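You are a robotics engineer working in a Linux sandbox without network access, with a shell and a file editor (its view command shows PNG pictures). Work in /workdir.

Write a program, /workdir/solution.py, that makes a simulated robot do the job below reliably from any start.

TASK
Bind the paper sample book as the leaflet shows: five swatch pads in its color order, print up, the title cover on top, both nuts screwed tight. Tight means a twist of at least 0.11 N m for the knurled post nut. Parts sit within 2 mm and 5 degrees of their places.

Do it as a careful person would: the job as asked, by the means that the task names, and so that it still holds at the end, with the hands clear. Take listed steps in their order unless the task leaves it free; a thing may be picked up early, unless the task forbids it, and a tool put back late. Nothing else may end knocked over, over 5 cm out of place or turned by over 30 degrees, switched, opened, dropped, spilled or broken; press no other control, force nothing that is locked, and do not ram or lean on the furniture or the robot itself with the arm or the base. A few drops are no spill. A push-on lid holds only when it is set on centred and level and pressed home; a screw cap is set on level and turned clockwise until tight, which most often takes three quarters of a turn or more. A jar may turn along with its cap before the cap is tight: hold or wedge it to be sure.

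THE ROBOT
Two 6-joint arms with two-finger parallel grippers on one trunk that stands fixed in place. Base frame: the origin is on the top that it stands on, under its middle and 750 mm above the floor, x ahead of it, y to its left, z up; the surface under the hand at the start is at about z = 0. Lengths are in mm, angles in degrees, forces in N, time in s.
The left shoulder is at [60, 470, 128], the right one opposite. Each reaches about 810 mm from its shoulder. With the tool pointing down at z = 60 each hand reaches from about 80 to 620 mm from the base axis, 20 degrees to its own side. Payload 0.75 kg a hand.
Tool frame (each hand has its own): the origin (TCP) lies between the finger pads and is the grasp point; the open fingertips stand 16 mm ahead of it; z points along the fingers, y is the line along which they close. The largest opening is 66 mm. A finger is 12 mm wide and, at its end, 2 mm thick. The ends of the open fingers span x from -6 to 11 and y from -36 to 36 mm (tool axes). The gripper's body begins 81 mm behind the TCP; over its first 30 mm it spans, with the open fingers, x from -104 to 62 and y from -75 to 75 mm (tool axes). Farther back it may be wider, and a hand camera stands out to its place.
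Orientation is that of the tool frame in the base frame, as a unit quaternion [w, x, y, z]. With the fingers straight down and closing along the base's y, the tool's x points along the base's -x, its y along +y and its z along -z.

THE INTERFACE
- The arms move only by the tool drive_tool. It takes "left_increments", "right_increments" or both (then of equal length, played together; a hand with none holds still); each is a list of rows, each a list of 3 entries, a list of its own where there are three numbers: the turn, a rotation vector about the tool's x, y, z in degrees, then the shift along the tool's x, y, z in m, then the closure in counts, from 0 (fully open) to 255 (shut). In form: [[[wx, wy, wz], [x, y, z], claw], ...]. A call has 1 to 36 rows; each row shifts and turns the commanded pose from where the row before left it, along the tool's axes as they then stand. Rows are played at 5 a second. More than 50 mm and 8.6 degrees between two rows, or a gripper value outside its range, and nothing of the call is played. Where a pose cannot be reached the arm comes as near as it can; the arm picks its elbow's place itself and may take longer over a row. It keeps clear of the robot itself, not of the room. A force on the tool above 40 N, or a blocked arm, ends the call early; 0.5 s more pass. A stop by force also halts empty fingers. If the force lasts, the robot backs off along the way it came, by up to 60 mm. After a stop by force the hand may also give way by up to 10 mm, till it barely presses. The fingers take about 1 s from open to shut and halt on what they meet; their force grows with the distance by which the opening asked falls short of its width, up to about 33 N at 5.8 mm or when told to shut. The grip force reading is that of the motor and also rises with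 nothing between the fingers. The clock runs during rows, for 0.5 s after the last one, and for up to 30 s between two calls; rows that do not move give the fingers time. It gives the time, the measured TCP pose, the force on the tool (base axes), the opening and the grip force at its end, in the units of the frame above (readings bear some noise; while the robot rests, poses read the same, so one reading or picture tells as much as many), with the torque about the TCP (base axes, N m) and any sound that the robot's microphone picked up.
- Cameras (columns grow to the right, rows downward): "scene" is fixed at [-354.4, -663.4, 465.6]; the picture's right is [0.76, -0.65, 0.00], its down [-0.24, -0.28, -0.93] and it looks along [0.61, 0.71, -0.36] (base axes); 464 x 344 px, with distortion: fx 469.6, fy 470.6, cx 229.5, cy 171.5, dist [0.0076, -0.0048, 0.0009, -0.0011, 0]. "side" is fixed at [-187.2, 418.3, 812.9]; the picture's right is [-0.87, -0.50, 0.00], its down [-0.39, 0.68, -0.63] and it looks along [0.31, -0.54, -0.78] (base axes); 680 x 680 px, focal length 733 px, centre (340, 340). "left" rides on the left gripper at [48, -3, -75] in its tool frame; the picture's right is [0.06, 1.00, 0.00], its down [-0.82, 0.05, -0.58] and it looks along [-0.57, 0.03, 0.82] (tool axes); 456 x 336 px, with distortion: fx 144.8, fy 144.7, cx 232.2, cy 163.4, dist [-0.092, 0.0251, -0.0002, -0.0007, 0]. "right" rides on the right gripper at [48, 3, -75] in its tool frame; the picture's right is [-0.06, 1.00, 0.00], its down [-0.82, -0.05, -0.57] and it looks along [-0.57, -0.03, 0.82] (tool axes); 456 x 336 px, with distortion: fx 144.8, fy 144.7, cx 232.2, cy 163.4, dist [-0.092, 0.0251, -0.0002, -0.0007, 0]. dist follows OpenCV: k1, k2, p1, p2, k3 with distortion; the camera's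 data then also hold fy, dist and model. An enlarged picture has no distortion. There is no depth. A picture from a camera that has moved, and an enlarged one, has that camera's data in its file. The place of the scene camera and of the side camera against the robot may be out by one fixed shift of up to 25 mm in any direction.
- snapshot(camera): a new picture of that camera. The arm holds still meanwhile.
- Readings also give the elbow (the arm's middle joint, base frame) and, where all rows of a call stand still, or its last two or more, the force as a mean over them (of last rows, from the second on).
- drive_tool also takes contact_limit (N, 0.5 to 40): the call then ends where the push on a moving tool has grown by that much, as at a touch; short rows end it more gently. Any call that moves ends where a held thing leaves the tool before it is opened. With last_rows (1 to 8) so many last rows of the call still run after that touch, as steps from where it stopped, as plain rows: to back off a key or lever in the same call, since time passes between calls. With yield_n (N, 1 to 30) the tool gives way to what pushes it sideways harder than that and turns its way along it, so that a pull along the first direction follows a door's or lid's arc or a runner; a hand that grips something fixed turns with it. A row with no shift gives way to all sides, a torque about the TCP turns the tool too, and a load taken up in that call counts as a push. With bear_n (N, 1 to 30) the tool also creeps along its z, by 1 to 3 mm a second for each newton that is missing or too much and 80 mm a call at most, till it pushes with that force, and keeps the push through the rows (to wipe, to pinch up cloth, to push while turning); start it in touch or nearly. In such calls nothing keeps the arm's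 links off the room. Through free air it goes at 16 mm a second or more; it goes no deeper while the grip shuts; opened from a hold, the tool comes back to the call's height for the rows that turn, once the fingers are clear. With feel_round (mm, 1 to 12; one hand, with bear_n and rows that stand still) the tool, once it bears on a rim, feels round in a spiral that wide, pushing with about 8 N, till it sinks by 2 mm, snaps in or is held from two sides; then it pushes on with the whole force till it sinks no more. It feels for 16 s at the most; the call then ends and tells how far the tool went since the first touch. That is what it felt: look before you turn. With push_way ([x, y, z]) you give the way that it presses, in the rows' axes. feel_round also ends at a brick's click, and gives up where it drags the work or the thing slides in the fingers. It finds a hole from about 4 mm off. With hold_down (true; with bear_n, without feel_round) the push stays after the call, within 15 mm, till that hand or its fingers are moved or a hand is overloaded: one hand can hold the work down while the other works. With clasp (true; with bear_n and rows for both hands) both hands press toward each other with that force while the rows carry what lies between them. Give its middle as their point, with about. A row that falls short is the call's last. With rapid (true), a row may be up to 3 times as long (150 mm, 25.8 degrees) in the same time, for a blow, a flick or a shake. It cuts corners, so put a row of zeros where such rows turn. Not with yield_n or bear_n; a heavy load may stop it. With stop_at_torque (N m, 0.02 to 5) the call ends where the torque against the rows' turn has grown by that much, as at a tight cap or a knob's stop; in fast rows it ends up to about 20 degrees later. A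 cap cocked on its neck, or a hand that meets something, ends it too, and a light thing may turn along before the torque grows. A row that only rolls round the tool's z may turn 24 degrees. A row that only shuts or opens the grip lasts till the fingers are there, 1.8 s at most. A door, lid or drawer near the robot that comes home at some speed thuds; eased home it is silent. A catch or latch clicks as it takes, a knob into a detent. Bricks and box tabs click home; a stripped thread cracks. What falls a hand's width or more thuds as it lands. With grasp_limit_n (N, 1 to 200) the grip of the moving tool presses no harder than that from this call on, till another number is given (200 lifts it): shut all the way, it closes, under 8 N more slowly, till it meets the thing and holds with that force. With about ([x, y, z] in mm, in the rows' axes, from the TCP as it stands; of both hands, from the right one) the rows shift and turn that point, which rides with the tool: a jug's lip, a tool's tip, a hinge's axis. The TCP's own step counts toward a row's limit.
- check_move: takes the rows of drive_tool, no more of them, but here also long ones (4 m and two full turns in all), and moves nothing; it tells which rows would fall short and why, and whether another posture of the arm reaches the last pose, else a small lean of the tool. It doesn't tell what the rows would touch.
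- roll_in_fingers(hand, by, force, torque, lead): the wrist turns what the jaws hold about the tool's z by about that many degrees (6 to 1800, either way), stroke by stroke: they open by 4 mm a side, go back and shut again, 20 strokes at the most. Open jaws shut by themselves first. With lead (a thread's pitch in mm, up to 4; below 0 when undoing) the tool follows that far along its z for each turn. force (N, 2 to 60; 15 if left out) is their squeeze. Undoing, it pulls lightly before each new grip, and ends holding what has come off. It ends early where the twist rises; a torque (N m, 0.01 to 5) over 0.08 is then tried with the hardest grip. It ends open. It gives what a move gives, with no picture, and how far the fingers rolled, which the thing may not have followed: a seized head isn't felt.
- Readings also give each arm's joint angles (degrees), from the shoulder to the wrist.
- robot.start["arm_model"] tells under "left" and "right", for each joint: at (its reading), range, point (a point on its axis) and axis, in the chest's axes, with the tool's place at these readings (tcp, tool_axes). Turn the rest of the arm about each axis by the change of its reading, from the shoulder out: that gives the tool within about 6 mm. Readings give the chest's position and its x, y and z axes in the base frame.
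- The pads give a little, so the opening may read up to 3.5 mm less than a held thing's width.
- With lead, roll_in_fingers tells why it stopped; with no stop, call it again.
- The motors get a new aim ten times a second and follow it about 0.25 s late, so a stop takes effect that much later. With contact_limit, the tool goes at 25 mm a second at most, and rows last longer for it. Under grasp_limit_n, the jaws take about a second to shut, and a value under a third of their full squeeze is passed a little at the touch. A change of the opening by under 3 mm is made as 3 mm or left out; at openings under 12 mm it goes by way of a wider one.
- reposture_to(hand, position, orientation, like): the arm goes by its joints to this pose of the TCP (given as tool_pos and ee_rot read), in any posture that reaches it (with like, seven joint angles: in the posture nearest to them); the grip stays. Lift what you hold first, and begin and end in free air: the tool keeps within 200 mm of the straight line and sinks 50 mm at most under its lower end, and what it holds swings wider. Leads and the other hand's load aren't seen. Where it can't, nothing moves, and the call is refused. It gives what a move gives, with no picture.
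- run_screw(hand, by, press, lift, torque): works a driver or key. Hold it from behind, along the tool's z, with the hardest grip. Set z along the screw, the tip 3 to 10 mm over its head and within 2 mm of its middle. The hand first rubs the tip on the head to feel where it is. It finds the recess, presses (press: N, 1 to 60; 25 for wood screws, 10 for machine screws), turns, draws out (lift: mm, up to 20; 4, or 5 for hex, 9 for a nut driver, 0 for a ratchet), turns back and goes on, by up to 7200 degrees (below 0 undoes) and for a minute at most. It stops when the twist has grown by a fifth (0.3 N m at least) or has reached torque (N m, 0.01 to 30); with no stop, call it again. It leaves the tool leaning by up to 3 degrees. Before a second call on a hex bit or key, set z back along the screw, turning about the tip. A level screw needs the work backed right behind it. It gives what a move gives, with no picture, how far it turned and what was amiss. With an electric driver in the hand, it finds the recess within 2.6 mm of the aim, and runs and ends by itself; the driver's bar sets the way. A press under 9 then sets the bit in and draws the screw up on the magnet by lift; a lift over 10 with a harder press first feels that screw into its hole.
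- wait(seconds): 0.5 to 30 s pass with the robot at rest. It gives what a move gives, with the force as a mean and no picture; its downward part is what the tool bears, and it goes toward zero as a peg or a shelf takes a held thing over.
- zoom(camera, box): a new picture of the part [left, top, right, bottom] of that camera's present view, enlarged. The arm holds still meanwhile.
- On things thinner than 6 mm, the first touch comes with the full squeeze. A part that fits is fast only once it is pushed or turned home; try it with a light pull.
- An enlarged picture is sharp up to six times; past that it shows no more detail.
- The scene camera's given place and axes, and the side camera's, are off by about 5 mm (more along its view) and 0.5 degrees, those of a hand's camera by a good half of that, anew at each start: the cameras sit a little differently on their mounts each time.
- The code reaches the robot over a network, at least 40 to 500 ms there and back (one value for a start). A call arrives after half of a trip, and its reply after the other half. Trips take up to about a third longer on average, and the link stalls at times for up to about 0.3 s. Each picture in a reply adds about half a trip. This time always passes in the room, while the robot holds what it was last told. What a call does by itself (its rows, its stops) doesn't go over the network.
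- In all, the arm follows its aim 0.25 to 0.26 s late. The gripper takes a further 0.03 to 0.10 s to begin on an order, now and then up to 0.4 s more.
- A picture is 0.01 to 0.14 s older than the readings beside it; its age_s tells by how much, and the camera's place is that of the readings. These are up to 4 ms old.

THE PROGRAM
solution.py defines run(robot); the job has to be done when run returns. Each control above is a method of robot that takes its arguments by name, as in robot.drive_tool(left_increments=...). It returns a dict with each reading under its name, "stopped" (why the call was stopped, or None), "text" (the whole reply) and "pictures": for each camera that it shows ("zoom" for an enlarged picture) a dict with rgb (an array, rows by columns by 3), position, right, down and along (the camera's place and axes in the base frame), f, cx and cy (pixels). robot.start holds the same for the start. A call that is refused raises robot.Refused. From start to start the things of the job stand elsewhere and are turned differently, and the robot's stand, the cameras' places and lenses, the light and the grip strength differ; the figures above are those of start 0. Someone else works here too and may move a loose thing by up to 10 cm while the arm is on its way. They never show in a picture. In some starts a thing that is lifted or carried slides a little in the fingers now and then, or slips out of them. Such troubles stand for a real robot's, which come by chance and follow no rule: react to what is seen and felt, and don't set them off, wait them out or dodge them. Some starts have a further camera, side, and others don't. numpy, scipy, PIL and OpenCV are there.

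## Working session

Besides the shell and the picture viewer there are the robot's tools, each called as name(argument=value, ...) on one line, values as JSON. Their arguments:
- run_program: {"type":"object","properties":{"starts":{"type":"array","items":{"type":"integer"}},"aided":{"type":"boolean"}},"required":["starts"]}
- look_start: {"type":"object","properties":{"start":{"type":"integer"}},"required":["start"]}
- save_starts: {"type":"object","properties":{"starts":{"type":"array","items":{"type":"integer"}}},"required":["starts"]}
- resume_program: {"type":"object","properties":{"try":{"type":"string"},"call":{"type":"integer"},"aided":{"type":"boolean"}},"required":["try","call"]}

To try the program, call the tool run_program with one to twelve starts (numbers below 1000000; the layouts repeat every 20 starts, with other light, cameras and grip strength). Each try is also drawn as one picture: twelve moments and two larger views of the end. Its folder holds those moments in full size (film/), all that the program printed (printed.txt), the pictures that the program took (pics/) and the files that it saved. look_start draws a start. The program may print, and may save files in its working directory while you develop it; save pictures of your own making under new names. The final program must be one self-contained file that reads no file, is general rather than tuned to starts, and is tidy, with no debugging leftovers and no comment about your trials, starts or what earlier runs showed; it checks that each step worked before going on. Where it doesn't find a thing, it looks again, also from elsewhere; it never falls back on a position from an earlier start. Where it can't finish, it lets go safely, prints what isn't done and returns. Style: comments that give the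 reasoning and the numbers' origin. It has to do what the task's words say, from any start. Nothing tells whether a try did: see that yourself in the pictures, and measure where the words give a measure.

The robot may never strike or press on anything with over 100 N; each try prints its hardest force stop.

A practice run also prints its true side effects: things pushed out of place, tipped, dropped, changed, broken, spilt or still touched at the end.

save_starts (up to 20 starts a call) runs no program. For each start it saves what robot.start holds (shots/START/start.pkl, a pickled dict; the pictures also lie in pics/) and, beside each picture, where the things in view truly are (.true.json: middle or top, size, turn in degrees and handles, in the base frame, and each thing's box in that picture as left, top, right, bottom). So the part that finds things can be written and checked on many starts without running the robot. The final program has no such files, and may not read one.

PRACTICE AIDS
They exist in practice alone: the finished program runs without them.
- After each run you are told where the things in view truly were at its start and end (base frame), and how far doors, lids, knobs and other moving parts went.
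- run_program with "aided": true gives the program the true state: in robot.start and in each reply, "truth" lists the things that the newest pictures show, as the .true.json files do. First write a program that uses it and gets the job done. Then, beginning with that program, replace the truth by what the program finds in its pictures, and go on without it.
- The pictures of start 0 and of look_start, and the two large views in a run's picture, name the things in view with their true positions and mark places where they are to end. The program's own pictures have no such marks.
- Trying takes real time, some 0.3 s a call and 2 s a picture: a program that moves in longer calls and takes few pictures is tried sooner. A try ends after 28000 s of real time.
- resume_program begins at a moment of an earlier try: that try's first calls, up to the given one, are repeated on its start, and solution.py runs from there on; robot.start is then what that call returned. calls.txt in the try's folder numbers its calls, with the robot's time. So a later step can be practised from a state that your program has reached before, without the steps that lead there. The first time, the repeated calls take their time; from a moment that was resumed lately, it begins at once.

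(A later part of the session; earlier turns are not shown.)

```bash
cd /workdir; df -h . | tail -1; mkdir -p src; cat > src/a_geom.py <<'E'
import cv2
import numpy as np
from scipy.optimize import least_squares
from scipy.spatial.transform import Rotation


# ---------------------------------------------------------------- poses (4 x 4 matrices; mm and degrees)

def pose(position=(0, 0, 0), turn=(0, 0, 0)):
    """A pose from a position and a rotation vector (or a rotation matrix)."""
    T = np.eye(4)
    T[:3, :3] = turn if np.ndim(turn) == 2 else Rotation.from_rotvec(turn, degrees=True).as_matrix()
    T[:3, 3] = position
    return T


def inverse(T):
    return pose(-T[:3, :3].T @ T[:3, 3], T[:3, :3].T)


def apply(T, points):
    return np.asarray(points, float) @ T[:3, :3].T + T[:3, 3]


def turn_of(T):
    return Rotation.from_matrix(T[:3, :3]).as_rotvec(degrees=True)


def difference(A, B):
    """Shift and turn that lead from pose B to pose A, in the axes that both are given in."""
    return np.r_[A[:3, 3] - B[:3, 3], turn_of(A @ inverse(B))]


def heading(T):
    return np.degrees(np.arctan2(T[1, 0], T[0, 0]))


def lean(T):
    """Angle between a thing's z axis and the vertical."""
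    return np.degrees(np.arccos(np.clip(T[2, 2], -1, 1)))


def raised(T, height):
    return pose((0, 0, height)) @ T


def pointing_down(position, yaw, tilt=0):
    """Tool pose with its x axis (the camera's side) toward yaw; a tilt above 0 lifts that side."""
    return pose(position, (0, 0, yaw)) @ pose(turn=(180, 0, 0)) @ pose(turn=(0, tilt, 0))


def unit(v):
    return v / np.linalg.norm(v, axis=-1, keepdims=True)
E
cat > src/b_arm.py <<'E'


class Trouble(Exception):
    """A step did not work; the caller may try it another way."""


# ---------------------------------------------------------------- one arm

class Arm:
    """Moves one arm. All poses here are as its motors read them.

    Each joint trails its command by a friction band, and breaks loose in jumps of 0.2 to 0.6 degrees
    (1 to 3 mm at the tool). So the command is set ahead of the goal by the lag that the joint showed
    last, and exact places are reached with a short run-up, on which the joints slide instead of jump.
    """

    JOINTS = [0, 1, 3, 4, 5, 6]                             # the third of the seven readings is no joint
    BAND = np.array([0.16, 1.15, 0.4, 0.12, 0.22, 0.2])     # half the friction band, measured (degrees)
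    SAG = np.array([0, -1.3, -0.3, 0, 0, 0])                # the band's middle, from the arm's weight
    RUN_UP = np.array([0.8, 3.4, 1.8, 1.3, -1.6, 1.5])      # wider than the bands; signs as in a descent
    EASE = [1, 1, 0.75, 0.5, 0.3, 0.12, 0, 0]               # a run-up, row by row
    OPENING = 66.0

    def __init__(self, robot, hand):
        self.robot, self.hand = robot, hand
        model = robot.start["arm_model"][hand]
        chest = np.array(robot.start["chest position"])
        self.zero = np.array(model["at"])[self.JOINTS]
        self.limits = np.array(model["range"])[self.JOINTS]
        self.points = np.array(model["point"])[self.JOINTS] + chest
        self.axes = unit(np.array(model["axis"])[self.JOINTS])
        self.tool = pose(np.array(model["tcp"]) + chest,
                         Rotation.from_matrix(np.array(model["tool_axes"]).T).as_matrix())
        self.shoulder = self.points[1]
        self.side = np.sign(self.shoulder[1])
        self.claw = 0
        self.read(robot.start)
        self.aim = self.q.copy()            # the joints' command, as far as it is known
        self.middle = np.zeros(6)           # command minus reading in the middle of the friction band
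        self.band = self.BAND.copy()

    def read(self, reply):
        w, x, y, z = reply[self.hand + "_ee_rot"]
        self.at = pose(reply[self.hand + "_tool_pos"], Rotation.from_quat([x, y, z, w]).as_matrix())
        # The joint readings have only 0.1 degrees (0.9 mm at the tool), the tool's place is finer.
        self.q = self.solve(self.at, np.array(reply[self.hand + "_joint angles"])[self.JOINTS])
        self.width = reply[self.hand + "_gripper_width"]
        self.force = np.array(reply[self.hand + "_wrist_force"])
        self.reply = reply

    def chain(self, q):
        """The tool's pose at these joint angles, and how it changes for a degree of each joint."""
        T, axes, points = np.eye(4), [], []
        turns = Rotation.from_rotvec(self.axes * (q - self.zero)[:, None], degrees=True).as_matrix()
        for axis, point, R in zip(self.axes, self.points, turns):
            axes.append(T[:3, :3] @ axis)
            points.append(apply(T, point))
            T = T @ pose(point - R @ point, R)
        T = T @ self.tool
        return T, np.vstack([np.radians(np.cross(axes, T[:3, 3] - points)).T, np.transpose(axes)])

    def forward(self, q):
        return self.chain(q)[0]

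    def solve(self, T, q):
        q = np.array(q, float)
        for _ in range(60):
            now, J = self.chain(q)
            miss = difference(T, now)
            if np.abs(miss).max() < 1e-3:
                break
            step = np.linalg.solve(J.T @ J + 1e-4 * np.eye(6), J.T @ miss)
            q += step / max(1, np.abs(step).max() / 20)
        return q

    def joints_for(self, T):
        """Joint angles for a pose, elbow up, or None if it is out of reach.

        The margins leave room for the friction bands, and keep the elbow off its stretched place."""
        toward = T[:3, 3] - self.shoulder
        swing = -self.side * np.degrees(np.arctan2(toward[1], toward[0]))
        q = np.array([swing, 15, 80, 0, 80, 0])
        q[5] = (turn_of(inverse(self.forward(q)) @ T)[2]) * np.sign(self.axes[5] @ self.tool[:3, 2])
        q = self.solve(T, q)
        q[5] = (q[5] + 180) % 360 - 180
        margin = np.array([4, 4, 14, 4, 4, 4])
        inside = np.all((q > self.limits[:, 0] + margin) & (q < self.limits[:, 1] - margin))
        return q if inside and np.abs(difference(T, self.forward(q))).max() < 0.1 else None

    def reaches(self, *poses):
        return all(self.joints_for(T) is not None for T in poses)

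    def rows(self, poses):
        """The rows that take the command through these poses."""
        rows, last = [], self.forward(self.aim)
        for T in poses:
            step = inverse(last) @ T
            rows.append([turn_of(step).tolist(), (step[:3, 3] / 1000).tolist(), int(self.claw)])
            last = T
        return rows

    def play(self, path, **options):
        """Sends a list of joint commands. Returns why the call was stopped, or None."""
        for first in range(0, len(path), 36):
            part = path[first:first + 36]
            rows = self.rows([self.forward(q) for q in part])
            self.read(self.robot.drive_tool(**{self.hand + "_increments": rows}, **options))
            self.aim = part[-1].copy()
            if self.reply["stopped"]:
                self.lose_aim()
                return self.reply["stopped"]
        return None

    def lose_aim(self):
        """After a move that the robot ended or made by itself the command is near the reading."""
        self.aim = self.q.copy()
        self.middle = self.SAG.copy()

    def line(self, goal, step):
        """Joint angles along the straight way from here to a pose, starting and ending gently."""
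        end = self.joints_for(goal)
        if end is None:
            raise Trouble("the %s arm cannot reach %s" % (self.hand, np.round(goal[:3, 3])))
        turn = max(np.abs(end - self.q)[3:].max(), np.linalg.norm(difference(goal, self.at)[3:]))
        count = int(np.ceil(max(np.linalg.norm(goal[:3, 3] - self.at[:3, 3]) / step, turn / 6.5))) + 2
        speed = np.minimum(np.minimum(np.arange(count) + 1, count - np.arange(count)), 2)
        path = []
        for part in np.cumsum(speed) / speed.sum():
            between = self.q + part * (end - self.q)
            T = self.forward(between)
            T[:3, 3] = self.at[:3, 3] + part * (goal[:3, 3] - self.at[:3, 3])
            path.append(self.solve(T, between))
        return path

    def follow(self, path, **options):
        """Drives along joint angles, each joint's command ahead by its lag; then learns the lags anew."""
        commands, start, last = [], self.q.copy(), self.q
        way = np.clip((self.aim - self.q - self.middle) / self.band, -1, 1)
        for q in path:
            way = np.clip(way + (q - last) / 0.1, -1, 1)
            commands.append(q + self.middle + way * self.band)
            last = q
        stopped = self.play(commands + commands[-1:], **options)
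        if not stopped:
            sliding = (np.abs(way) == 1) & ((self.q - start) * way > 0.5)
            self.middle[sliding] = (self.aim - self.q - way * self.band)[sliding]
        return stopped

    def move(self, goal, step=35, **options):
        return self.follow(self.line(goal, step), **options)

    def run_up(self, goal, joints):
        """Backs the chosen joints off and slides them to their goal; the others rest mid-band."""
        ahead = np.sign(self.RUN_UP) * self.band
        end = np.where(joints, goal + ahead, self.q) + self.middle
        stopped = self.play([end - joints * self.RUN_UP * part for part in self.EASE])
        if stopped:
            raise Trouble("the %s arm was stopped: %s" % (self.hand, stopped))
        return np.where(joints, goal - self.q, 0)

    def land(self, goal, tolerance=1.0):
        """Comes to a pose from above, to the tolerance where 4 tries will do."""
        q = self.solve(goal, self.q)
        for gain in (1, 0.7, 0.5, 0.5):
            self.middle += gain * self.run_up(q, np.ones(6, bool))
            miss = difference(goal, self.at)
            if np.linalg.norm(miss[:2]) < tolerance and abs(miss[2]) < 1.5 * tolerance:
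                break

    def grip(self, width, force=None):
        """Sets the opening, or shuts (width 0) with that force."""
        self.claw = round(255 * (1 - width / self.OPENING))
        self.play([self.aim] * 3, **({"grasp_limit_n": force} if force else {}))
E
cat > src/dev.py <<'E'


import pickle as _pickle
class _Log:
    def __init__(s, robot):
        s._r = robot; s.start = robot.start; s.Refused = robot.Refused; s.calls = []
    def __getattr__(s, name):
        def call(**k):
            try:
                r = getattr(s._r, name)(**k)
            except s.Refused as e:
                s.calls.append((name, k, str(e))); raise
            s.calls.append((name, k, r)); return r
        return call
    def note(s, *a): s.calls.append(('note', a, None))
_run = run
def run(robot):
    log = _Log(robot)
    try:
        _run(log)
    finally:
        _pickle.dump(dict(start=robot.start, calls=log.calls), open('log.pkl', 'wb'))
E
cat > src/x1.py <<'E'

def run(robot):
    A={h:Arm(robot,h) for h in('left','right')}
    truth={}
    for t in robot.start['truth']: truth.setdefault(t['name'],[]).append(t)
    c=np.array(truth['back cover'][0]['centre'])
    def go(a,T):
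        s=a.move(T); print(a.hand,np.round(T[:3,3]),np.round(difference(a.at,T),1),np.round(a.middle,2),s)
    def zoom(a,box,tag): robot.note(tag); robot.zoom(camera=a.hand,box=box)
    def snap(a,tag): robot.note(tag); robot.snapshot(camera=a.hand)
    for a in A.values(): go(a,pointing_down([270,a.side*260,230],a.side*90))
    for h,a in A.items():
        s=a.side
        snap(a,'outer')
        go(a,pointing_down([220,s*60,210],s*90)); snap(a,'inner'); zoom(a,[160,90,304,196],'fingers')
        zoom(a,[0,0,260,190] if s>0 else [196,0,456,190],'nuts')
        T=pointing_down([c[0],c[1],90],-87 if s<0 else 93)
        go(a,raised(T,30)); a.land(T); print('  land',np.round(difference(a.at,T),1)); zoom(a,[85,0,380,216],'stack')
        go(a,raised(T,70))
        if s<0:
            for n in truth.get('knurled post nut',[]):
                T=pointing_down(np.array(n['centre'])+[0,0,65],183)
                if not a.reaches(T,raised(T,70)): print('far');continue
                go(a,raised(T,70)); go(a,T); snap(a,'nutwide'); zoom(a,[170,60,294,150],'nut'); go(a,raised(T,70))
        go(a,pointing_down([240,s*200,240],180))
        go(a,pointing_down([270,s*170,250],180-s*25,-55)); snap(a,'leafwide'); zoom(a,[110,0,354,178],'leaf'); print(np.round(a.q))
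        go(a,pointing_down([250,s*300,230],180))
E
cat src/a_geom.py src/b_arm.py src/x1.py src/dev.py > solution.py
```

```text
/dev/vda        252G  1.5G   80G   2% /
```

run_program(starts=[6], aided=true)

```text
start 6: the program ran to its end; ended at 77 s after 44 calls; force stops 0; side effects: none; picture: runs/007_start6/film.png
truly, at the start (base frame, mm): purple swatch pad middle [322.0, 190.0, 24.0], turned -87.0 degrees; green swatch pad middle [152.0, 181.0, 24.0], turned -87.0 degrees; yellow swatch pad middle [178.0, -269.0, 24.0], turned -87.0 degrees; orange swatch pad middle [348.0, -259.0, 24.0], turned 93.0 degrees; red swatch pad middle [237.0, 186.0, 24.0], turned 93.0 degrees; title cover middle [335.0, -34.0, 21.0], turned -87.0 degrees; knurled post nut middle [109.0, -140.0, 9.0], turned -102.0 degrees; knurled post nut middle [103.0, -80.0, 7.0], turned -18.0 degrees; white swatch pad middle [263.0, -264.0, 24.0], turned -87.0 degrees; leaflet middle [538.0, 66.0, 133.0], turned -86.0 degrees; sample book board middle [250.0, -39.0, 10.0], turned -87.0 degrees; back cover middle [225.0, -40.0, 38.0], turned -87.0 degrees
truly, at the end (base frame, mm): purple swatch pad middle [322.0, 190.0, 24.0], turned -87.0 degrees; green swatch pad middle [152.0, 181.0, 24.0], turned -87.0 degrees; yellow swatch pad middle [178.0, -269.0, 24.0], turned -87.0 degrees; orange swatch pad middle [348.0, -259.0, 24.0], turned 93.0 degrees; red swatch pad middle [237.0, 186.0, 24.0], turned 93.0 degrees; title cover middle [335.0, -34.0, 21.0], turned -87.0 degrees; knurled post nut middle [109.0, -140.0, 9.0], turned -102.0 degrees; knurled post nut middle [103.0, -80.0, 7.0], turned -18.0 degrees; white swatch pad middle [263.0, -264.0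, 24.0], turned -87.0 degrees; back cover middle [225.0, -40.0, 38.0], turned -87.0 degrees; sample book board middle [250.0, -39.0, 10.0], turned -87.0 degrees; leaflet middle [538.0, 66.0, 133.0], turned -86.0 degrees; tied bouquet middle [513.0, 622.0, 221.0], turned -90.0 degrees; glass jar middle [497.0, 615.0, 79.0], turned -90.0 degrees
left [270. 260. 230.] [-0.5  0.9  2.  -0.7 -0.4  0. ] [ 0.21  0.71 -0.32  0.    0.41  0.21] None
right [ 270. -260.  230.] [-0.7 -0.5  0.8  0.2 -0.1 -0.2] [ 0.05  0.31 -0.15  0.    0.   -0.11] None
left [220.  60. 210.] [-0.6  0.4 -6.5  1.5  0.1  0.2] [-0.06 -0.22 -0.2   0.48 -0.24 -0.2 ] None
left [225. -40. 120.] [-0.2  1.6 -1.5 -0.   0.3  0.1] [ 0.09  0.14 -1.13  0.16 -0.24 -0.13] None
  land [ 0.5 -0.1 -0.6  0.2  0.   0.3]
left [225. -40. 160.] [-1.7 -0.4 -1.8  0.3  0.5 -0.4] [-0.12 -0.89  0.46  0.59 -0.4  -0.05] None
left [240. 200. 240.] [-2.8  1.7  5.5 -1.1 -0.2  0.3] [-0.09  0.34  0.18  0.59 -0.4  -0.38] None
left [270. 170. 250.] [-2.9  0.5 -0.7 -0.1  0.5 -0.1] [-0.09  0.64  0.05 -0.06 -0.61 -0.26] None
[ 75. -22. 124. -54.  51.  76.]
left [250. 300. 230.] [ 1.7 -1.5  0.7 -0.8 -0.5 -0.5] [ 0.14  0.64  0.05 -0.36  0.11  0.44] None
right [220. -60. 210.] [-0.1  1.3 -6.1 -1.1 -0.2 -0. ] [-0.28 -0.65  0.1   0.56 -0.29 -0.42] None
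right [225. -40. 120.] [-0.5  1.5 -0.1  0.1  0.1 -0. ] [-0.28 -0.87  0.41  0.45 -0.35 -0.48] None
  land [ 0.5  0.3 -0.3 -0.   0.2  0.1]
right [225. -40. 160.] [-0.4  1.4  0.3 -0.2  0.1  0.1] [-0.03 -0.9   0.47  0.36 -0.39 -0.27] None
right [ 109. -140.  144.] [-0.9 -1.9  2.   0.5 -0.3  0.2] [-0.3  -0.11 -0.05  0.36 -0.16 -0.4 ] None
right [ 109. -140.   74.] [ 2.2 -2.5 -2.4 -0.1 -0.3 -0. ] [-0.3  -0.02 -0.7   0.36  0.35 -0.4 ] None
right [ 109. -140.  144.] [-0.1  0.   3.4  0.2 -0.3  0.2] [-0.3   0.35 -0.45  0.36  0.02 -0.4 ] None
right [103. -80. 142.] [ 1.3  1.  -4.2 -0.6 -0.2  0.2] [-0.28 -0.4  -0.26  0.36  0.05 -0.26] None
right [103. -80.  72.] [ 1.3 -0.4  0.6 -0.2 -0.3 -0. ] [-0.28 -0.41 -0.12  0.36 -0.27 -0.26] None
right [103. -80. 142.] [ 0.7  0.5  0.   0.4 -0.3 -0.1] [-0.28 -0.27 -0.31  0.36  0.17 -0.26] None
right [ 240. -200.  240.] [-0.3  0.3  1.8  0.5 -0.1  0.2] [-0.25 -0.   -0.25  0.36  0.29 -0.01] None
right [ 270. -170.  250.] [-1.1 -2.2  2.1  0.2 -0.  -0.7] [-0.25  0.35 -0.19  0.46 -0.67 -0.59] None
[ 75. -22. 124. -55.  51.  77.]
right [ 250. -300.  230.] [ 0.8  3.   1.2  1.  -0.3  0.5] [-0.21  0.35 -0.19 -0.09  0.03 -0.09] None
```

```bash
cd /workdir; cat > lg.py <<'E'
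import pickle,glob,numpy as np,cv2
def load(run):
    D=pickle.load(open(glob.glob(f'runs/{run}*/log.pkl')[0],'rb'));return D
def pics(D):
    out=[];tag=None
    for i,(n,k,r) in enumerate(D['calls']):
        if n=='note': tag=k[0]
        elif isinstance(r,dict) and r.get('pictures'):
            for c,p in r['pictures'].items(): out.append(dict(i=i,tag=tag,hand=k.get('camera'),pic=p,reply=r))
    return out
def sheet(ims,out,n=4,labels=None,scale=1):
    ims=[cv2.resize(i,None,fx=scale,fy=scale,interpolation=cv2.INTER_AREA if scale<1 else cv2.INTER_CUBIC) if scale!=1 else i for i in ims]
    H=max(i.shape[0] for i in ims);W=max(i.shape[1] for i in ims)
    M=np.zeros((H*((len(ims)+n-1)//n),W*min(n,len(ims)),3),np.uint8)
    for k,i in enumerate(ims):
        y,x=H*(k//n),W*(k%n);M[y:y+i.shape[0],x:x+i.shape[1]]=i
        if labels: cv2.putText(M,str(labels[k]),(x+3,y+12),0,.42,(255,0,255),1,cv2.LINE_AA)
    cv2.imwrite(out,M[...,::-1],[cv2.IMWRITE_JPEG_QUALITY,92])
E
python3 -c "
from lg import *
P=pics(load('007'));sheet([p['pic']['rgb'] for p in P],'v/a.jpg',4,[p['hand']+' '+p['tag'] for p in P])"
```

```text
(no output)
```

View /workdir/v/a.jpg

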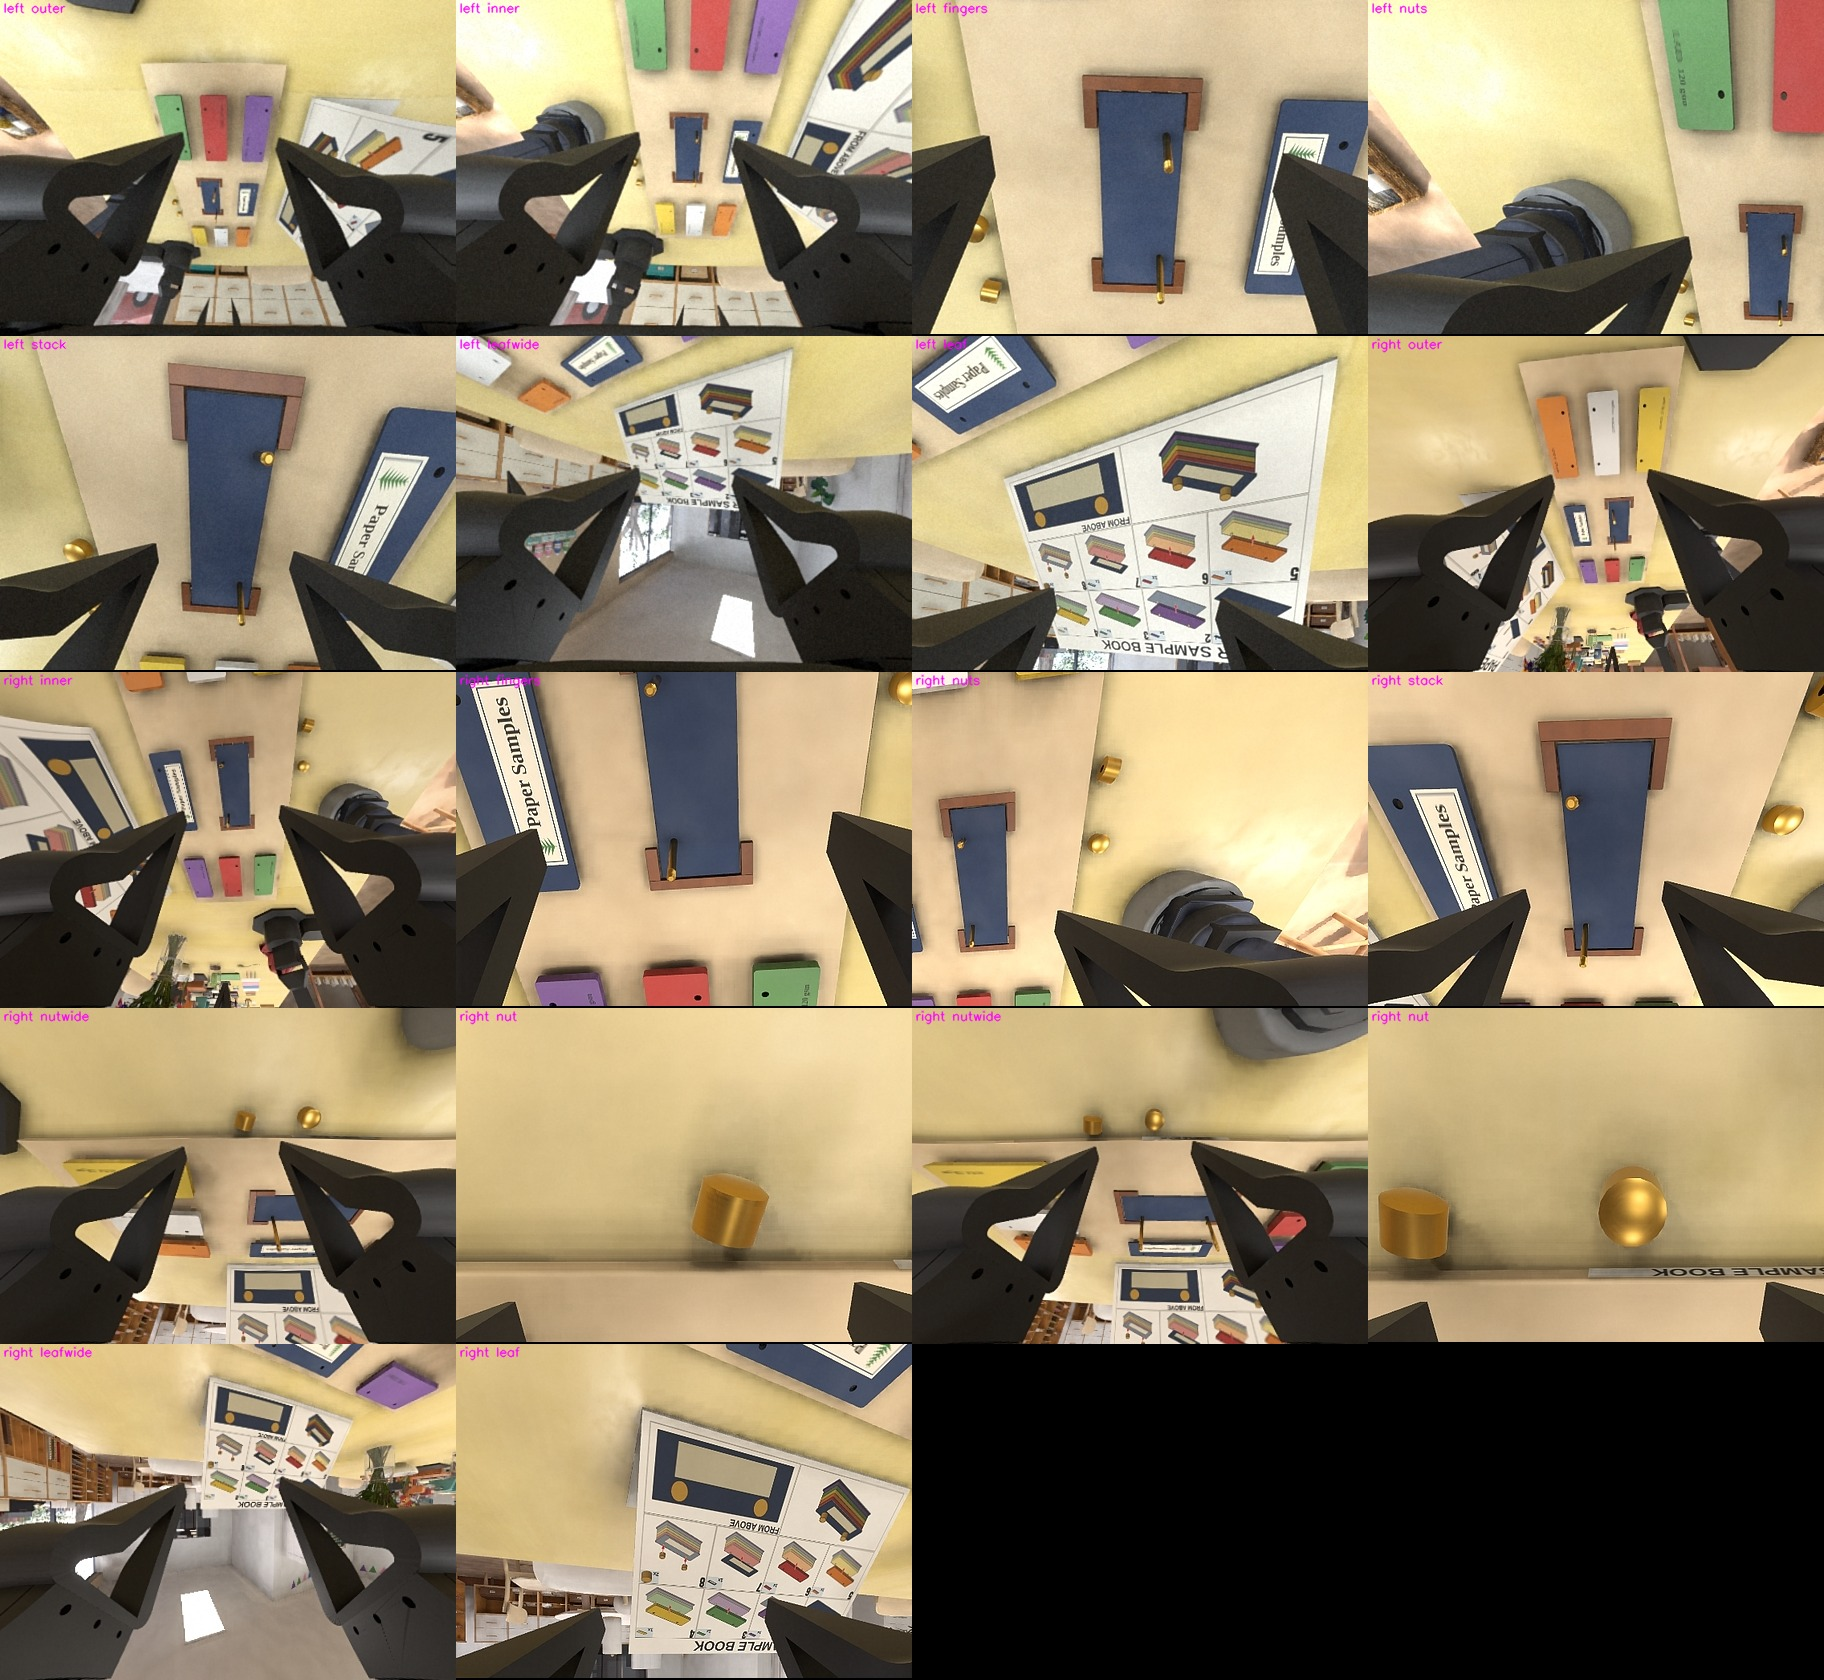

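```bash
cd /workdir; cat > src/x1.py <<'E'

def run(robot):
    A={h:Arm(robot,h) for h in('left','right')}
    truth={}
    for t in robot.start['truth']: truth.setdefault(t['name'],[]).append(t)
    c=np.array(truth['back cover'][0]['centre'])
    def go(a,T):
        s=a.move(T)
        if s: print(a.hand,np.round(T[:3,3]),s)
    def zoom(a,box,tag): robot.note(tag); robot.zoom(camera=a.hand,box=box)
    def snap(a,tag): robot.note(tag); robot.snapshot(camera=a.hand)
    for a in A.values(): go(a,pointing_down([270,a.side*220,230],a.side*90))
    for h,a in A.items():
        s=a.side
        snap(a,'outer')
        for name in (('purple','red','green') if s>0 else ('yellow','orange','white')):
            t=truth[name+' swatch pad'][0]
            go(a,pointing_down(np.array(t['centre'])+[0,0,66],93 if s>0 else -87)); zoom(a,[85,0,380,216],name)
        go(a,pointing_down([270,s*180,210],s*90))
        go(a,pointing_down([240,s*0,210],s*90)); snap(a,'inner')
        T=pointing_down([c[0],c[1],90],-87 if s<0 else 93)
        go(a,raised(T,30)); a.land(T); zoom(a,[85,0,380,216],'stack')
        go(a,raised(T,40))
        T=pointing_down(np.array(truth['title cover'][0]['centre'])+[0,0,70],-87 if s<0 else 93)
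        if np.linalg.norm(T[:2,3]-a.shoulder[:2])<560 and a.reaches(raised(T,30)):
            go(a,raised(T,30)); go(a,T); zoom(a,[85,0,380,216],'cover'); go(a,raised(T,30))
        if s<0:
            go(a,pointing_down([170,-60,200],180)); zoom(a,[90,0,374,208],'nuts')
            for n in truth.get('knurled post nut',[]):
                T=pointing_down(np.array(n['centre'])+[0,0,50],183)
                if not a.reaches(T,raised(T,70)): print('far');continue
                go(a,raised(T,70)); go(a,T); snap(a,'nutwide'); zoom(a,[170,70,294,160],'nut'); go(a,raised(T,70))
        go(a,pointing_down([240,s*200,240],180))
        go(a,pointing_down([270,s*150,260],180-s*22,-70)); zoom(a,[100,0,364,194],'leaf'); zoom(a,[160,90,304,196],'fingers')
        go(a,pointing_down([250,s*300,230],180))
E
cat src/a_geom.py src/b_arm.py src/x1.py src/dev.py > solution.py
```

```text
(no output)
```

run_program(starts=[101,105,107,110,111,112,116,117], aided=true)

```text
start 101: the program ran to its end; ended at 99 s after 58 calls; force stops 0; side effects: none; picture: runs/008_start101/film.png
truly, at the start (base frame, mm): purple swatch pad middle [372.0, 240.0, 24.0], turned -87.0 degrees; green swatch pad middle [202.0, 231.0, 24.0], turned -87.0 degrees; yellow swatch pad middle [228.0, -219.0, 24.0], turned -87.0 degrees; orange swatch pad middle [398.0, -209.0, 24.0], turned 93.0 degrees; red swatch pad middle [287.0, 236.0, 24.0], turned 93.0 degrees; title cover middle [385.0, 16.0, 21.0], turned -87.0 degrees; knurled post nut middle [138.0, 66.0, 7.0], turned 7.0 degrees; knurled post nut middle [187.0, 7.0, 19.0], turned 41.0 degrees; back cover middle [275.0, 10.0, 38.0], turned -87.0 degrees; sample book board middle [300.0, 11.0, 10.0], turned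 -87.0 degrees; white swatch pad middle [313.0, -214.0, 24.0], turned -87.0 degrees; leaflet middle [606.0, 36.0, 133.0], turned -79.0 degrees
truly, at the end (base frame, mm): purple swatch pad middle [372.0, 240.0, 24.0], turned -87.0 degrees; green swatch pad middle [202.0, 231.0, 24.0], turned -87.0 degrees; yellow swatch pad middle [228.0, -219.0, 24.0], turned -87.0 degrees; orange swatch pad middle [398.0, -209.0, 24.0], turned 93.0 degrees; red swatch pad middle [287.0, 236.0, 24.0], turned 93.0 degrees; title cover middle [385.0, 16.0, 21.0], turned -87.0 degrees; knurled post nut middle [138.0, 66.0, 7.0], turned 7.0 degrees; knurled post nut middle [187.0, 7.0, 19.0], turned 41.0 degrees; white swatch pad middle [313.0, -214.0, 24.0], turned -87.0 degrees; back cover middle [275.0, 10.0, 38.0], turned -87.0 degrees; sample book board middle [300.0, 11.0, 10.0], turned -87.0 degrees

start 105: the program ran to its end; ended at 88 s after 57 calls; force stops 0; side effects: none; picture: runs/008_start105/film.png
truly, at the start (base frame, mm): purple swatch pad middle [322.0, 190.0, 24.0], turned -87.0 degrees; green swatch pad middle [152.0, 181.0, 24.0], turned -87.0 degrees; yellow swatch pad middle [178.0, -269.0, 24.0], turned -87.0 degrees; orange swatch pad middle [348.0, -259.0, 24.0], turned 93.0 degrees; red swatch pad middle [237.0, 186.0, 24.0], turned 93.0 degrees; title cover middle [335.0, -34.0, 21.0], turned -87.0 degrees; knurled post nut middle [58.0, -139.0, 7.0], turned 139.0 degrees; knurled post nut middle [133.0, -164.0, 19.0], turned -37.0 degrees; white swatch pad middle [263.0, -264.0, 24.0], turned -87.0 degrees; sample book board middle [250.0, -39.0, 10.0], turned -87.0 degrees; back cover middle [225.0, -40.0, 38.0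], turned -87.0 degrees; leaflet middle [518.0, 11.0, 133.0], turned -90.0 degrees
truly, at the end (base frame, mm): purple swatch pad middle [322.0, 190.0, 24.0], turned -87.0 degrees; green swatch pad middle [152.0, 181.0, 24.0], turned -87.0 degrees; yellow swatch pad middle [178.0, -269.0, 24.0], turned -87.0 degrees; orange swatch pad middle [348.0, -259.0, 24.0], turned 93.0 degrees; red swatch pad middle [237.0, 186.0, 24.0], turned 93.0 degrees; title cover middle [335.0, -34.0, 21.0], turned -87.0 degrees; knurled post nut middle [58.0, -139.0, 7.0], turned 139.0 degrees; knurled post nut middle [133.0, -164.0, 19.0], turned -37.0 degrees; white swatch pad middle [263.0, -264.0, 24.0], turned -87.0 degrees; back cover middle [225.0, -40.0, 38.0], turned -87.0 degrees; sample book board middle [250.0, -39.0, 10.0], turned -87.0 degrees; leaflet middle [518.0, 11.0, 133.0], turned -90.0 degrees

start 107: the program ran to its end; ended at 103 s after 59 calls; force stops 0; side effects: none; picture: runs/008_start107/film.png
truly, at the start (base frame, mm): purple swatch pad middle [372.0, 190.0, 24.0], turned -87.0 degrees; green swatch pad middle [202.0, 181.0, 24.0], turned -87.0 degrees; yellow swatch pad middle [228.0, -269.0, 24.0], turned -87.0 degrees; orange swatch pad middle [398.0, -259.0, 24.0], turned 93.0 degrees; red swatch pad middle [287.0, 186.0, 24.0], turned 93.0 degrees; title cover middle [385.0, -34.0, 21.0], turned -87.0 degrees; knurled post nut middle [185.0, -80.0, 19.0], turned -72.0 degrees; knurled post nut middle [140.0, -57.0, 7.0], turned -12.0 degrees; back cover middle [275.0, -40.0, 38.0], turned -87.0 degrees; sample book board middle [300.0, -39.0, 10.0], turned -87.0 degrees; white swatch pad middle [313.0, -264.0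, 24.0], turned -87.0 degrees; leaflet middle [585.0, -95.0, 133.0], turned -82.0 degrees
truly, at the end (base frame, mm): purple swatch pad middle [372.0, 190.0, 24.0], turned -87.0 degrees; green swatch pad middle [202.0, 181.0, 24.0], turned -87.0 degrees; yellow swatch pad middle [228.0, -269.0, 24.0], turned -87.0 degrees; orange swatch pad middle [398.0, -259.0, 24.0], turned 93.0 degrees; red swatch pad middle [287.0, 186.0, 24.0], turned 93.0 degrees; title cover middle [385.0, -34.0, 21.0], turned -87.0 degrees; knurled post nut middle [185.0, -80.0, 19.0], turned -72.0 degrees; knurled post nut middle [140.0, -57.0, 7.0], turned -12.0 degrees; white swatch pad middle [313.0, -264.0, 24.0], turned -87.0 degrees; back cover middle [275.0, -40.0, 38.0], turned -87.0 degrees; sample book board middle [300.0, -39.0, 10.0], turned -87.0 degrees; leaflet middle [585.0, -95.0, 133.0], turned -82.0 degrees

start 110: the program ran to its end; ended at 95 s after 61 calls; force stops 0; side effects: none; picture: runs/008_start110/film.png
truly, at the start (base frame, mm): purple swatch pad middle [322.0, 191.0, 24.0], turned -87.0 degrees; green swatch pad middle [152.0, 181.0, 24.0], turned -87.0 degrees; yellow swatch pad middle [178.0, -269.0, 24.0], turned -87.0 degrees; orange swatch pad middle [348.0, -259.0, 24.0], turned 93.0 degrees; red swatch pad middle [237.0, 186.0, 24.0], turned 93.0 degrees; title cover middle [335.0, -34.0, 21.0], turned -87.0 degrees; knurled post nut middle [156.0, -83.0, 19.0], turned 144.0 degrees; knurled post nut middle [140.0, -153.0, 19.0], turned -176.0 degrees; leaflet middle [529.0, -131.0, 133.0], turned -88.0 degrees; sample book board middle [250.0, -39.0, 10.0], turned -87.0 degrees; back cover middle [225.0,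 -40.0, 38.0], turned -87.0 degrees; white swatch pad middle [263.0, -264.0, 24.0], turned -87.0 degrees
truly, at the end (base frame, mm): purple swatch pad middle [322.0, 191.0, 24.0], turned -87.0 degrees; green swatch pad middle [152.0, 181.0, 24.0], turned -87.0 degrees; yellow swatch pad middle [178.0, -269.0, 24.0], turned -87.0 degrees; orange swatch pad middle [348.0, -259.0, 24.0], turned 93.0 degrees; red swatch pad middle [237.0, 186.0, 24.0], turned 93.0 degrees; title cover middle [335.0, -34.0, 21.0], turned -87.0 degrees; knurled post nut middle [161.0, -14.0, 19.0], turned 140.0 degrees; knurled post nut middle [140.0, -153.0, 19.0], turned -176.0 degrees; white swatch pad middle [263.0, -264.0, 24.0], turned -87.0 degrees; back cover middle [225.0, -40.0, 38.0], turned -87.0 degrees; sample book board middle [250.0, -39.0, 10.0], turned -87.0 degrees; leaflet middle [529.0, -131.0, 133.0], turned -88.0 degrees

start 111: the program ran to its end; ended at 116 s after 62 calls; force stops 0; side effects: none; picture: runs/008_start111/film.png
truly, at the start (base frame, mm): purple swatch pad middle [322.0, 190.0, 24.0], turned -87.0 degrees; green swatch pad middle [152.0, 181.0, 24.0], turned -87.0 degrees; yellow swatch pad middle [178.0, -269.0, 24.0], turned -87.0 degrees; orange swatch pad middle [348.0, -259.0, 24.0], turned 93.0 degrees; red swatch pad middle [237.0, 186.0, 24.0], turned 93.0 degrees; title cover middle [335.0, -34.0, 21.0], turned -87.0 degrees; knurled post nut middle [139.0, -20.0, 19.0], turned -104.0 degrees; knurled post nut middle [85.0, -100.0, 7.0], turned -51.0 degrees; back cover middle [225.0, -40.0, 38.0], turned -87.0 degrees; sample book board middle [250.0, -39.0, 10.0], turned -87.0 degrees; leaflet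 middle [520.0, -94.0, 133.0], turned -91.0 degrees; white swatch pad middle [263.0, -264.0, 24.0], turned -87.0 degrees
truly, at the end (base frame, mm): purple swatch pad middle [322.0, 190.0, 24.0], turned -87.0 degrees; green swatch pad middle [152.0, 181.0, 24.0], turned -87.0 degrees; yellow swatch pad middle [178.0, -269.0, 24.0], turned -87.0 degrees; orange swatch pad middle [348.0, -259.0, 24.0], turned 93.0 degrees; red swatch pad middle [237.0, 186.0, 24.0], turned 93.0 degrees; title cover middle [335.0, -34.0, 21.0], turned -87.0 degrees; knurled post nut middle [139.0, -20.0, 19.0], turned -104.0 degrees; knurled post nut middle [85.0, -100.0, 7.0], turned -51.0 degrees; white swatch pad middle [263.0, -264.0, 24.0], turned -87.0 degrees; back cover middle [225.0, -40.0, 38.0], turned -87.0 degrees; sample book board middle [250.0, -39.0, 10.0], turned -87.0 degrees; leaflet middle [520.0, -94.0, 133.0], turned -91.0 degrees; tied bouquet middle [513.0, 622.0, 221.0], turned -90.0 degrees; glass jar middle [497.0, 615.0, 79.0], turned -90.0 degrees

start 112: the program ran to its end; ended at 102 s after 57 calls; force stops 0; side effects: none; picture: runs/008_start112/film.png
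truly, at the start (base frame, mm): purple swatch pad middle [372.0, 240.0, 24.0], turned -87.0 degrees; green swatch pad middle [202.0, 231.0, 24.0], turned -87.0 degrees; yellow swatch pad middle [228.0, -219.0, 24.0], turned -87.0 degrees; orange swatch pad middle [398.0, -209.0, 24.0], turned 93.0 degrees; red swatch pad middle [287.0, 236.0, 24.0], turned 93.0 degrees; title cover middle [385.0, 16.0, 21.0], turned -87.0 degrees; knurled post nut middle [171.0, 22.0, 19.0], turned -84.0 degrees; knurled post nut middle [155.0, -41.0, 9.0], turned 92.0 degrees; back cover middle [275.0, 10.0, 38.0], turned -87.0 degrees; sample book board middle [300.0, 11.0, 10.0], turned -87.0 degrees; white swatch pad middle [313.0, -214.0, 24.0], turned -87.0 degrees; leaflet middle [577.0, 38.0, 133.0], turned -83.0 degrees
truly, at the end (base frame, mm): purple swatch pad middle [372.0, 240.0, 24.0], turned -87.0 degrees; green swatch pad middle [202.0, 231.0, 24.0], turned -87.0 degrees; yellow swatch pad middle [228.0, -219.0, 24.0], turned -87.0 degrees; orange swatch pad middle [398.0, -209.0, 24.0], turned 93.0 degrees; red swatch pad middle [287.0, 236.0, 24.0], turned 93.0 degrees; title cover middle [385.0, 16.0, 21.0], turned -87.0 degrees; knurled post nut middle [171.0, 22.0, 19.0], turned -84.0 degrees; knurled post nut middle [155.0, -41.0, 9.0], turned 92.0 degrees; white swatch pad middle [313.0, -214.0, 24.0], turned -87.0 degrees; back cover middle [275.0, 10.0, 38.0], turned -87.0 degrees; sample book board middle [300.0, 11.0, 10.0], turned -87.0 degrees; leaflet middle [577.0, 38.0, 133.0], turned -83.0 degrees

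start 116: the program ran to its end; ended at 105 s after 58 calls; force stops 0; side effects: none; picture: runs/008_start116/film.png
truly, at the start (base frame, mm): purple swatch pad middle [322.0, 190.0, 24.0], turned -87.0 degrees; green swatch pad middle [152.0, 181.0, 24.0], turned -87.0 degrees; yellow swatch pad middle [178.0, -269.0, 24.0], turned -87.0 degrees; orange swatch pad middle [348.0, -259.0, 24.0], turned 93.0 degrees; red swatch pad middle [237.0, 186.0, 24.0], turned 93.0 degrees; title cover middle [335.0, -34.0, 21.0], turned -87.0 degrees; knurled post nut middle [86.0, -61.0, 7.0], turned -136.0 degrees; knurled post nut middle [112.0, -157.0, 9.0], turned 100.0 degrees; leaflet middle [532.0, 89.0, 133.0], turned -87.0 degrees; white swatch pad middle [263.0, -264.0, 24.0], turned -87.0 degrees; back cover middle [225.0, -40.0, 38.0], turned -87.0 degrees; sample book board middle [250.0, -39.0, 10.0], turned -87.0 degrees; tied bouquet middle [513.0, 622.0, 221.0], turned -90.0 degrees
truly, at the end (base frame, mm): purple swatch pad middle [322.0, 190.0, 24.0], turned -87.0 degrees; green swatch pad middle [152.0, 181.0, 24.0], turned -87.0 degrees; yellow swatch pad middle [178.0, -269.0, 24.0], turned -87.0 degrees; orange swatch pad middle [348.0, -259.0, 24.0], turned 93.0 degrees; red swatch pad middle [237.0, 186.0, 24.0], turned 93.0 degrees; title cover middle [335.0, -34.0, 21.0], turned -87.0 degrees; knurled post nut middle [86.0, -61.0, 7.0], turned -136.0 degrees; knurled post nut middle [112.0, -157.0, 9.0], turned 100.0 degrees; white swatch pad middle [263.0, -264.0, 24.0], turned -87.0 degrees; back cover middle [225.0, -40.0, 38.0], turned -87.0 degrees; sample book board middle [250.0, -39.0, 10.0], turned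 -87.0 degrees; leaflet middle [532.0, 89.0, 133.0], turned -87.0 degrees; tied bouquet middle [513.0, 622.0, 221.0], turned -90.0 degrees; glass jar middle [497.0, 615.0, 79.0], turned -90.0 degrees

start 117: the program ran to its end; ended at 98 s after 57 calls; force stops 0; side effects: none; picture: runs/008_start117/film.png
truly, at the start (base frame, mm): purple swatch pad middle [322.0, 190.0, 24.0], turned -87.0 degrees; green swatch pad middle [152.0, 181.0, 24.0], turned -87.0 degrees; yellow swatch pad middle [178.0, -269.0, 24.0], turned -87.0 degrees; orange swatch pad middle [348.0, -259.0, 24.0], turned 93.0 degrees; red swatch pad middle [237.0, 186.0, 24.0], turned 93.0 degrees; title cover middle [335.0, -34.0, 21.0], turned -87.0 degrees; knurled post nut middle [97.0, -175.0, 7.0], turned 81.0 degrees; knurled post nut middle [57.0, -136.0, 7.0], turned -169.0 degrees; leaflet middle [528.0, -107.0, 133.0], turned -91.0 degrees; white swatch pad middle [263.0, -264.0, 24.0], turned -87.0 degrees; sample book board middle [250.0, -39.0, 10.0], turned -87.0 degrees; back cover middle [225.0, -40.0, 38.0], turned -87.0 degrees
truly, at the end (base frame, mm): purple swatch pad middle [322.0, 190.0, 24.0], turned -87.0 degrees; green swatch pad middle [152.0, 181.0, 24.0], turned -87.0 degrees; yellow swatch pad middle [178.0, -269.0, 24.0], turned -87.0 degrees; orange swatch pad middle [348.0, -259.0, 24.0], turned 93.0 degrees; red swatch pad middle [237.0, 186.0, 24.0], turned 93.0 degrees; title cover middle [335.0, -34.0, 21.0], turned -87.0 degrees; knurled post nut middle [70.0, -92.0, 7.0], turned 91.0 degrees; knurled post nut middle [57.0, -136.0, 7.0], turned -169.0 degrees; white swatch pad middle [263.0, -264.0, 24.0], turned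 -87.0 degrees; back cover middle [225.0, -40.0, 38.0], turned -87.0 degrees; sample book board middle [250.0, -39.0, 10.0], turned -87.0 degrees; leaflet middle [528.0, -107.0, 133.0], turned -91.0 degrees; tied bouquet middle [513.0, 622.0, 221.0], turned -90.0 degrees; glass jar middle [497.0, 615.0, 79.0], turned -90.0 degrees
```

```bash
cd /workdir; python3 -c "
from lg import *
ims=[];lab=[]
for s in (101,105,107,110,111,112,116,117):
    P=pics(load('008_start%d'%s))
    for h,t in (('right','outer'),('right','yellow'),('left','stack'),('right','nuts'),('right','nut'),('right','leaf')):
        p=[p for p in P if p['hand']==h and p['tag']==t][0];ims.append(p['pic']['rgb']);lab.append(f'{s} {h} {t}')
sheet(ims,'v/a.jpg',6,lab,.7)"
```

```text
(no output)
```

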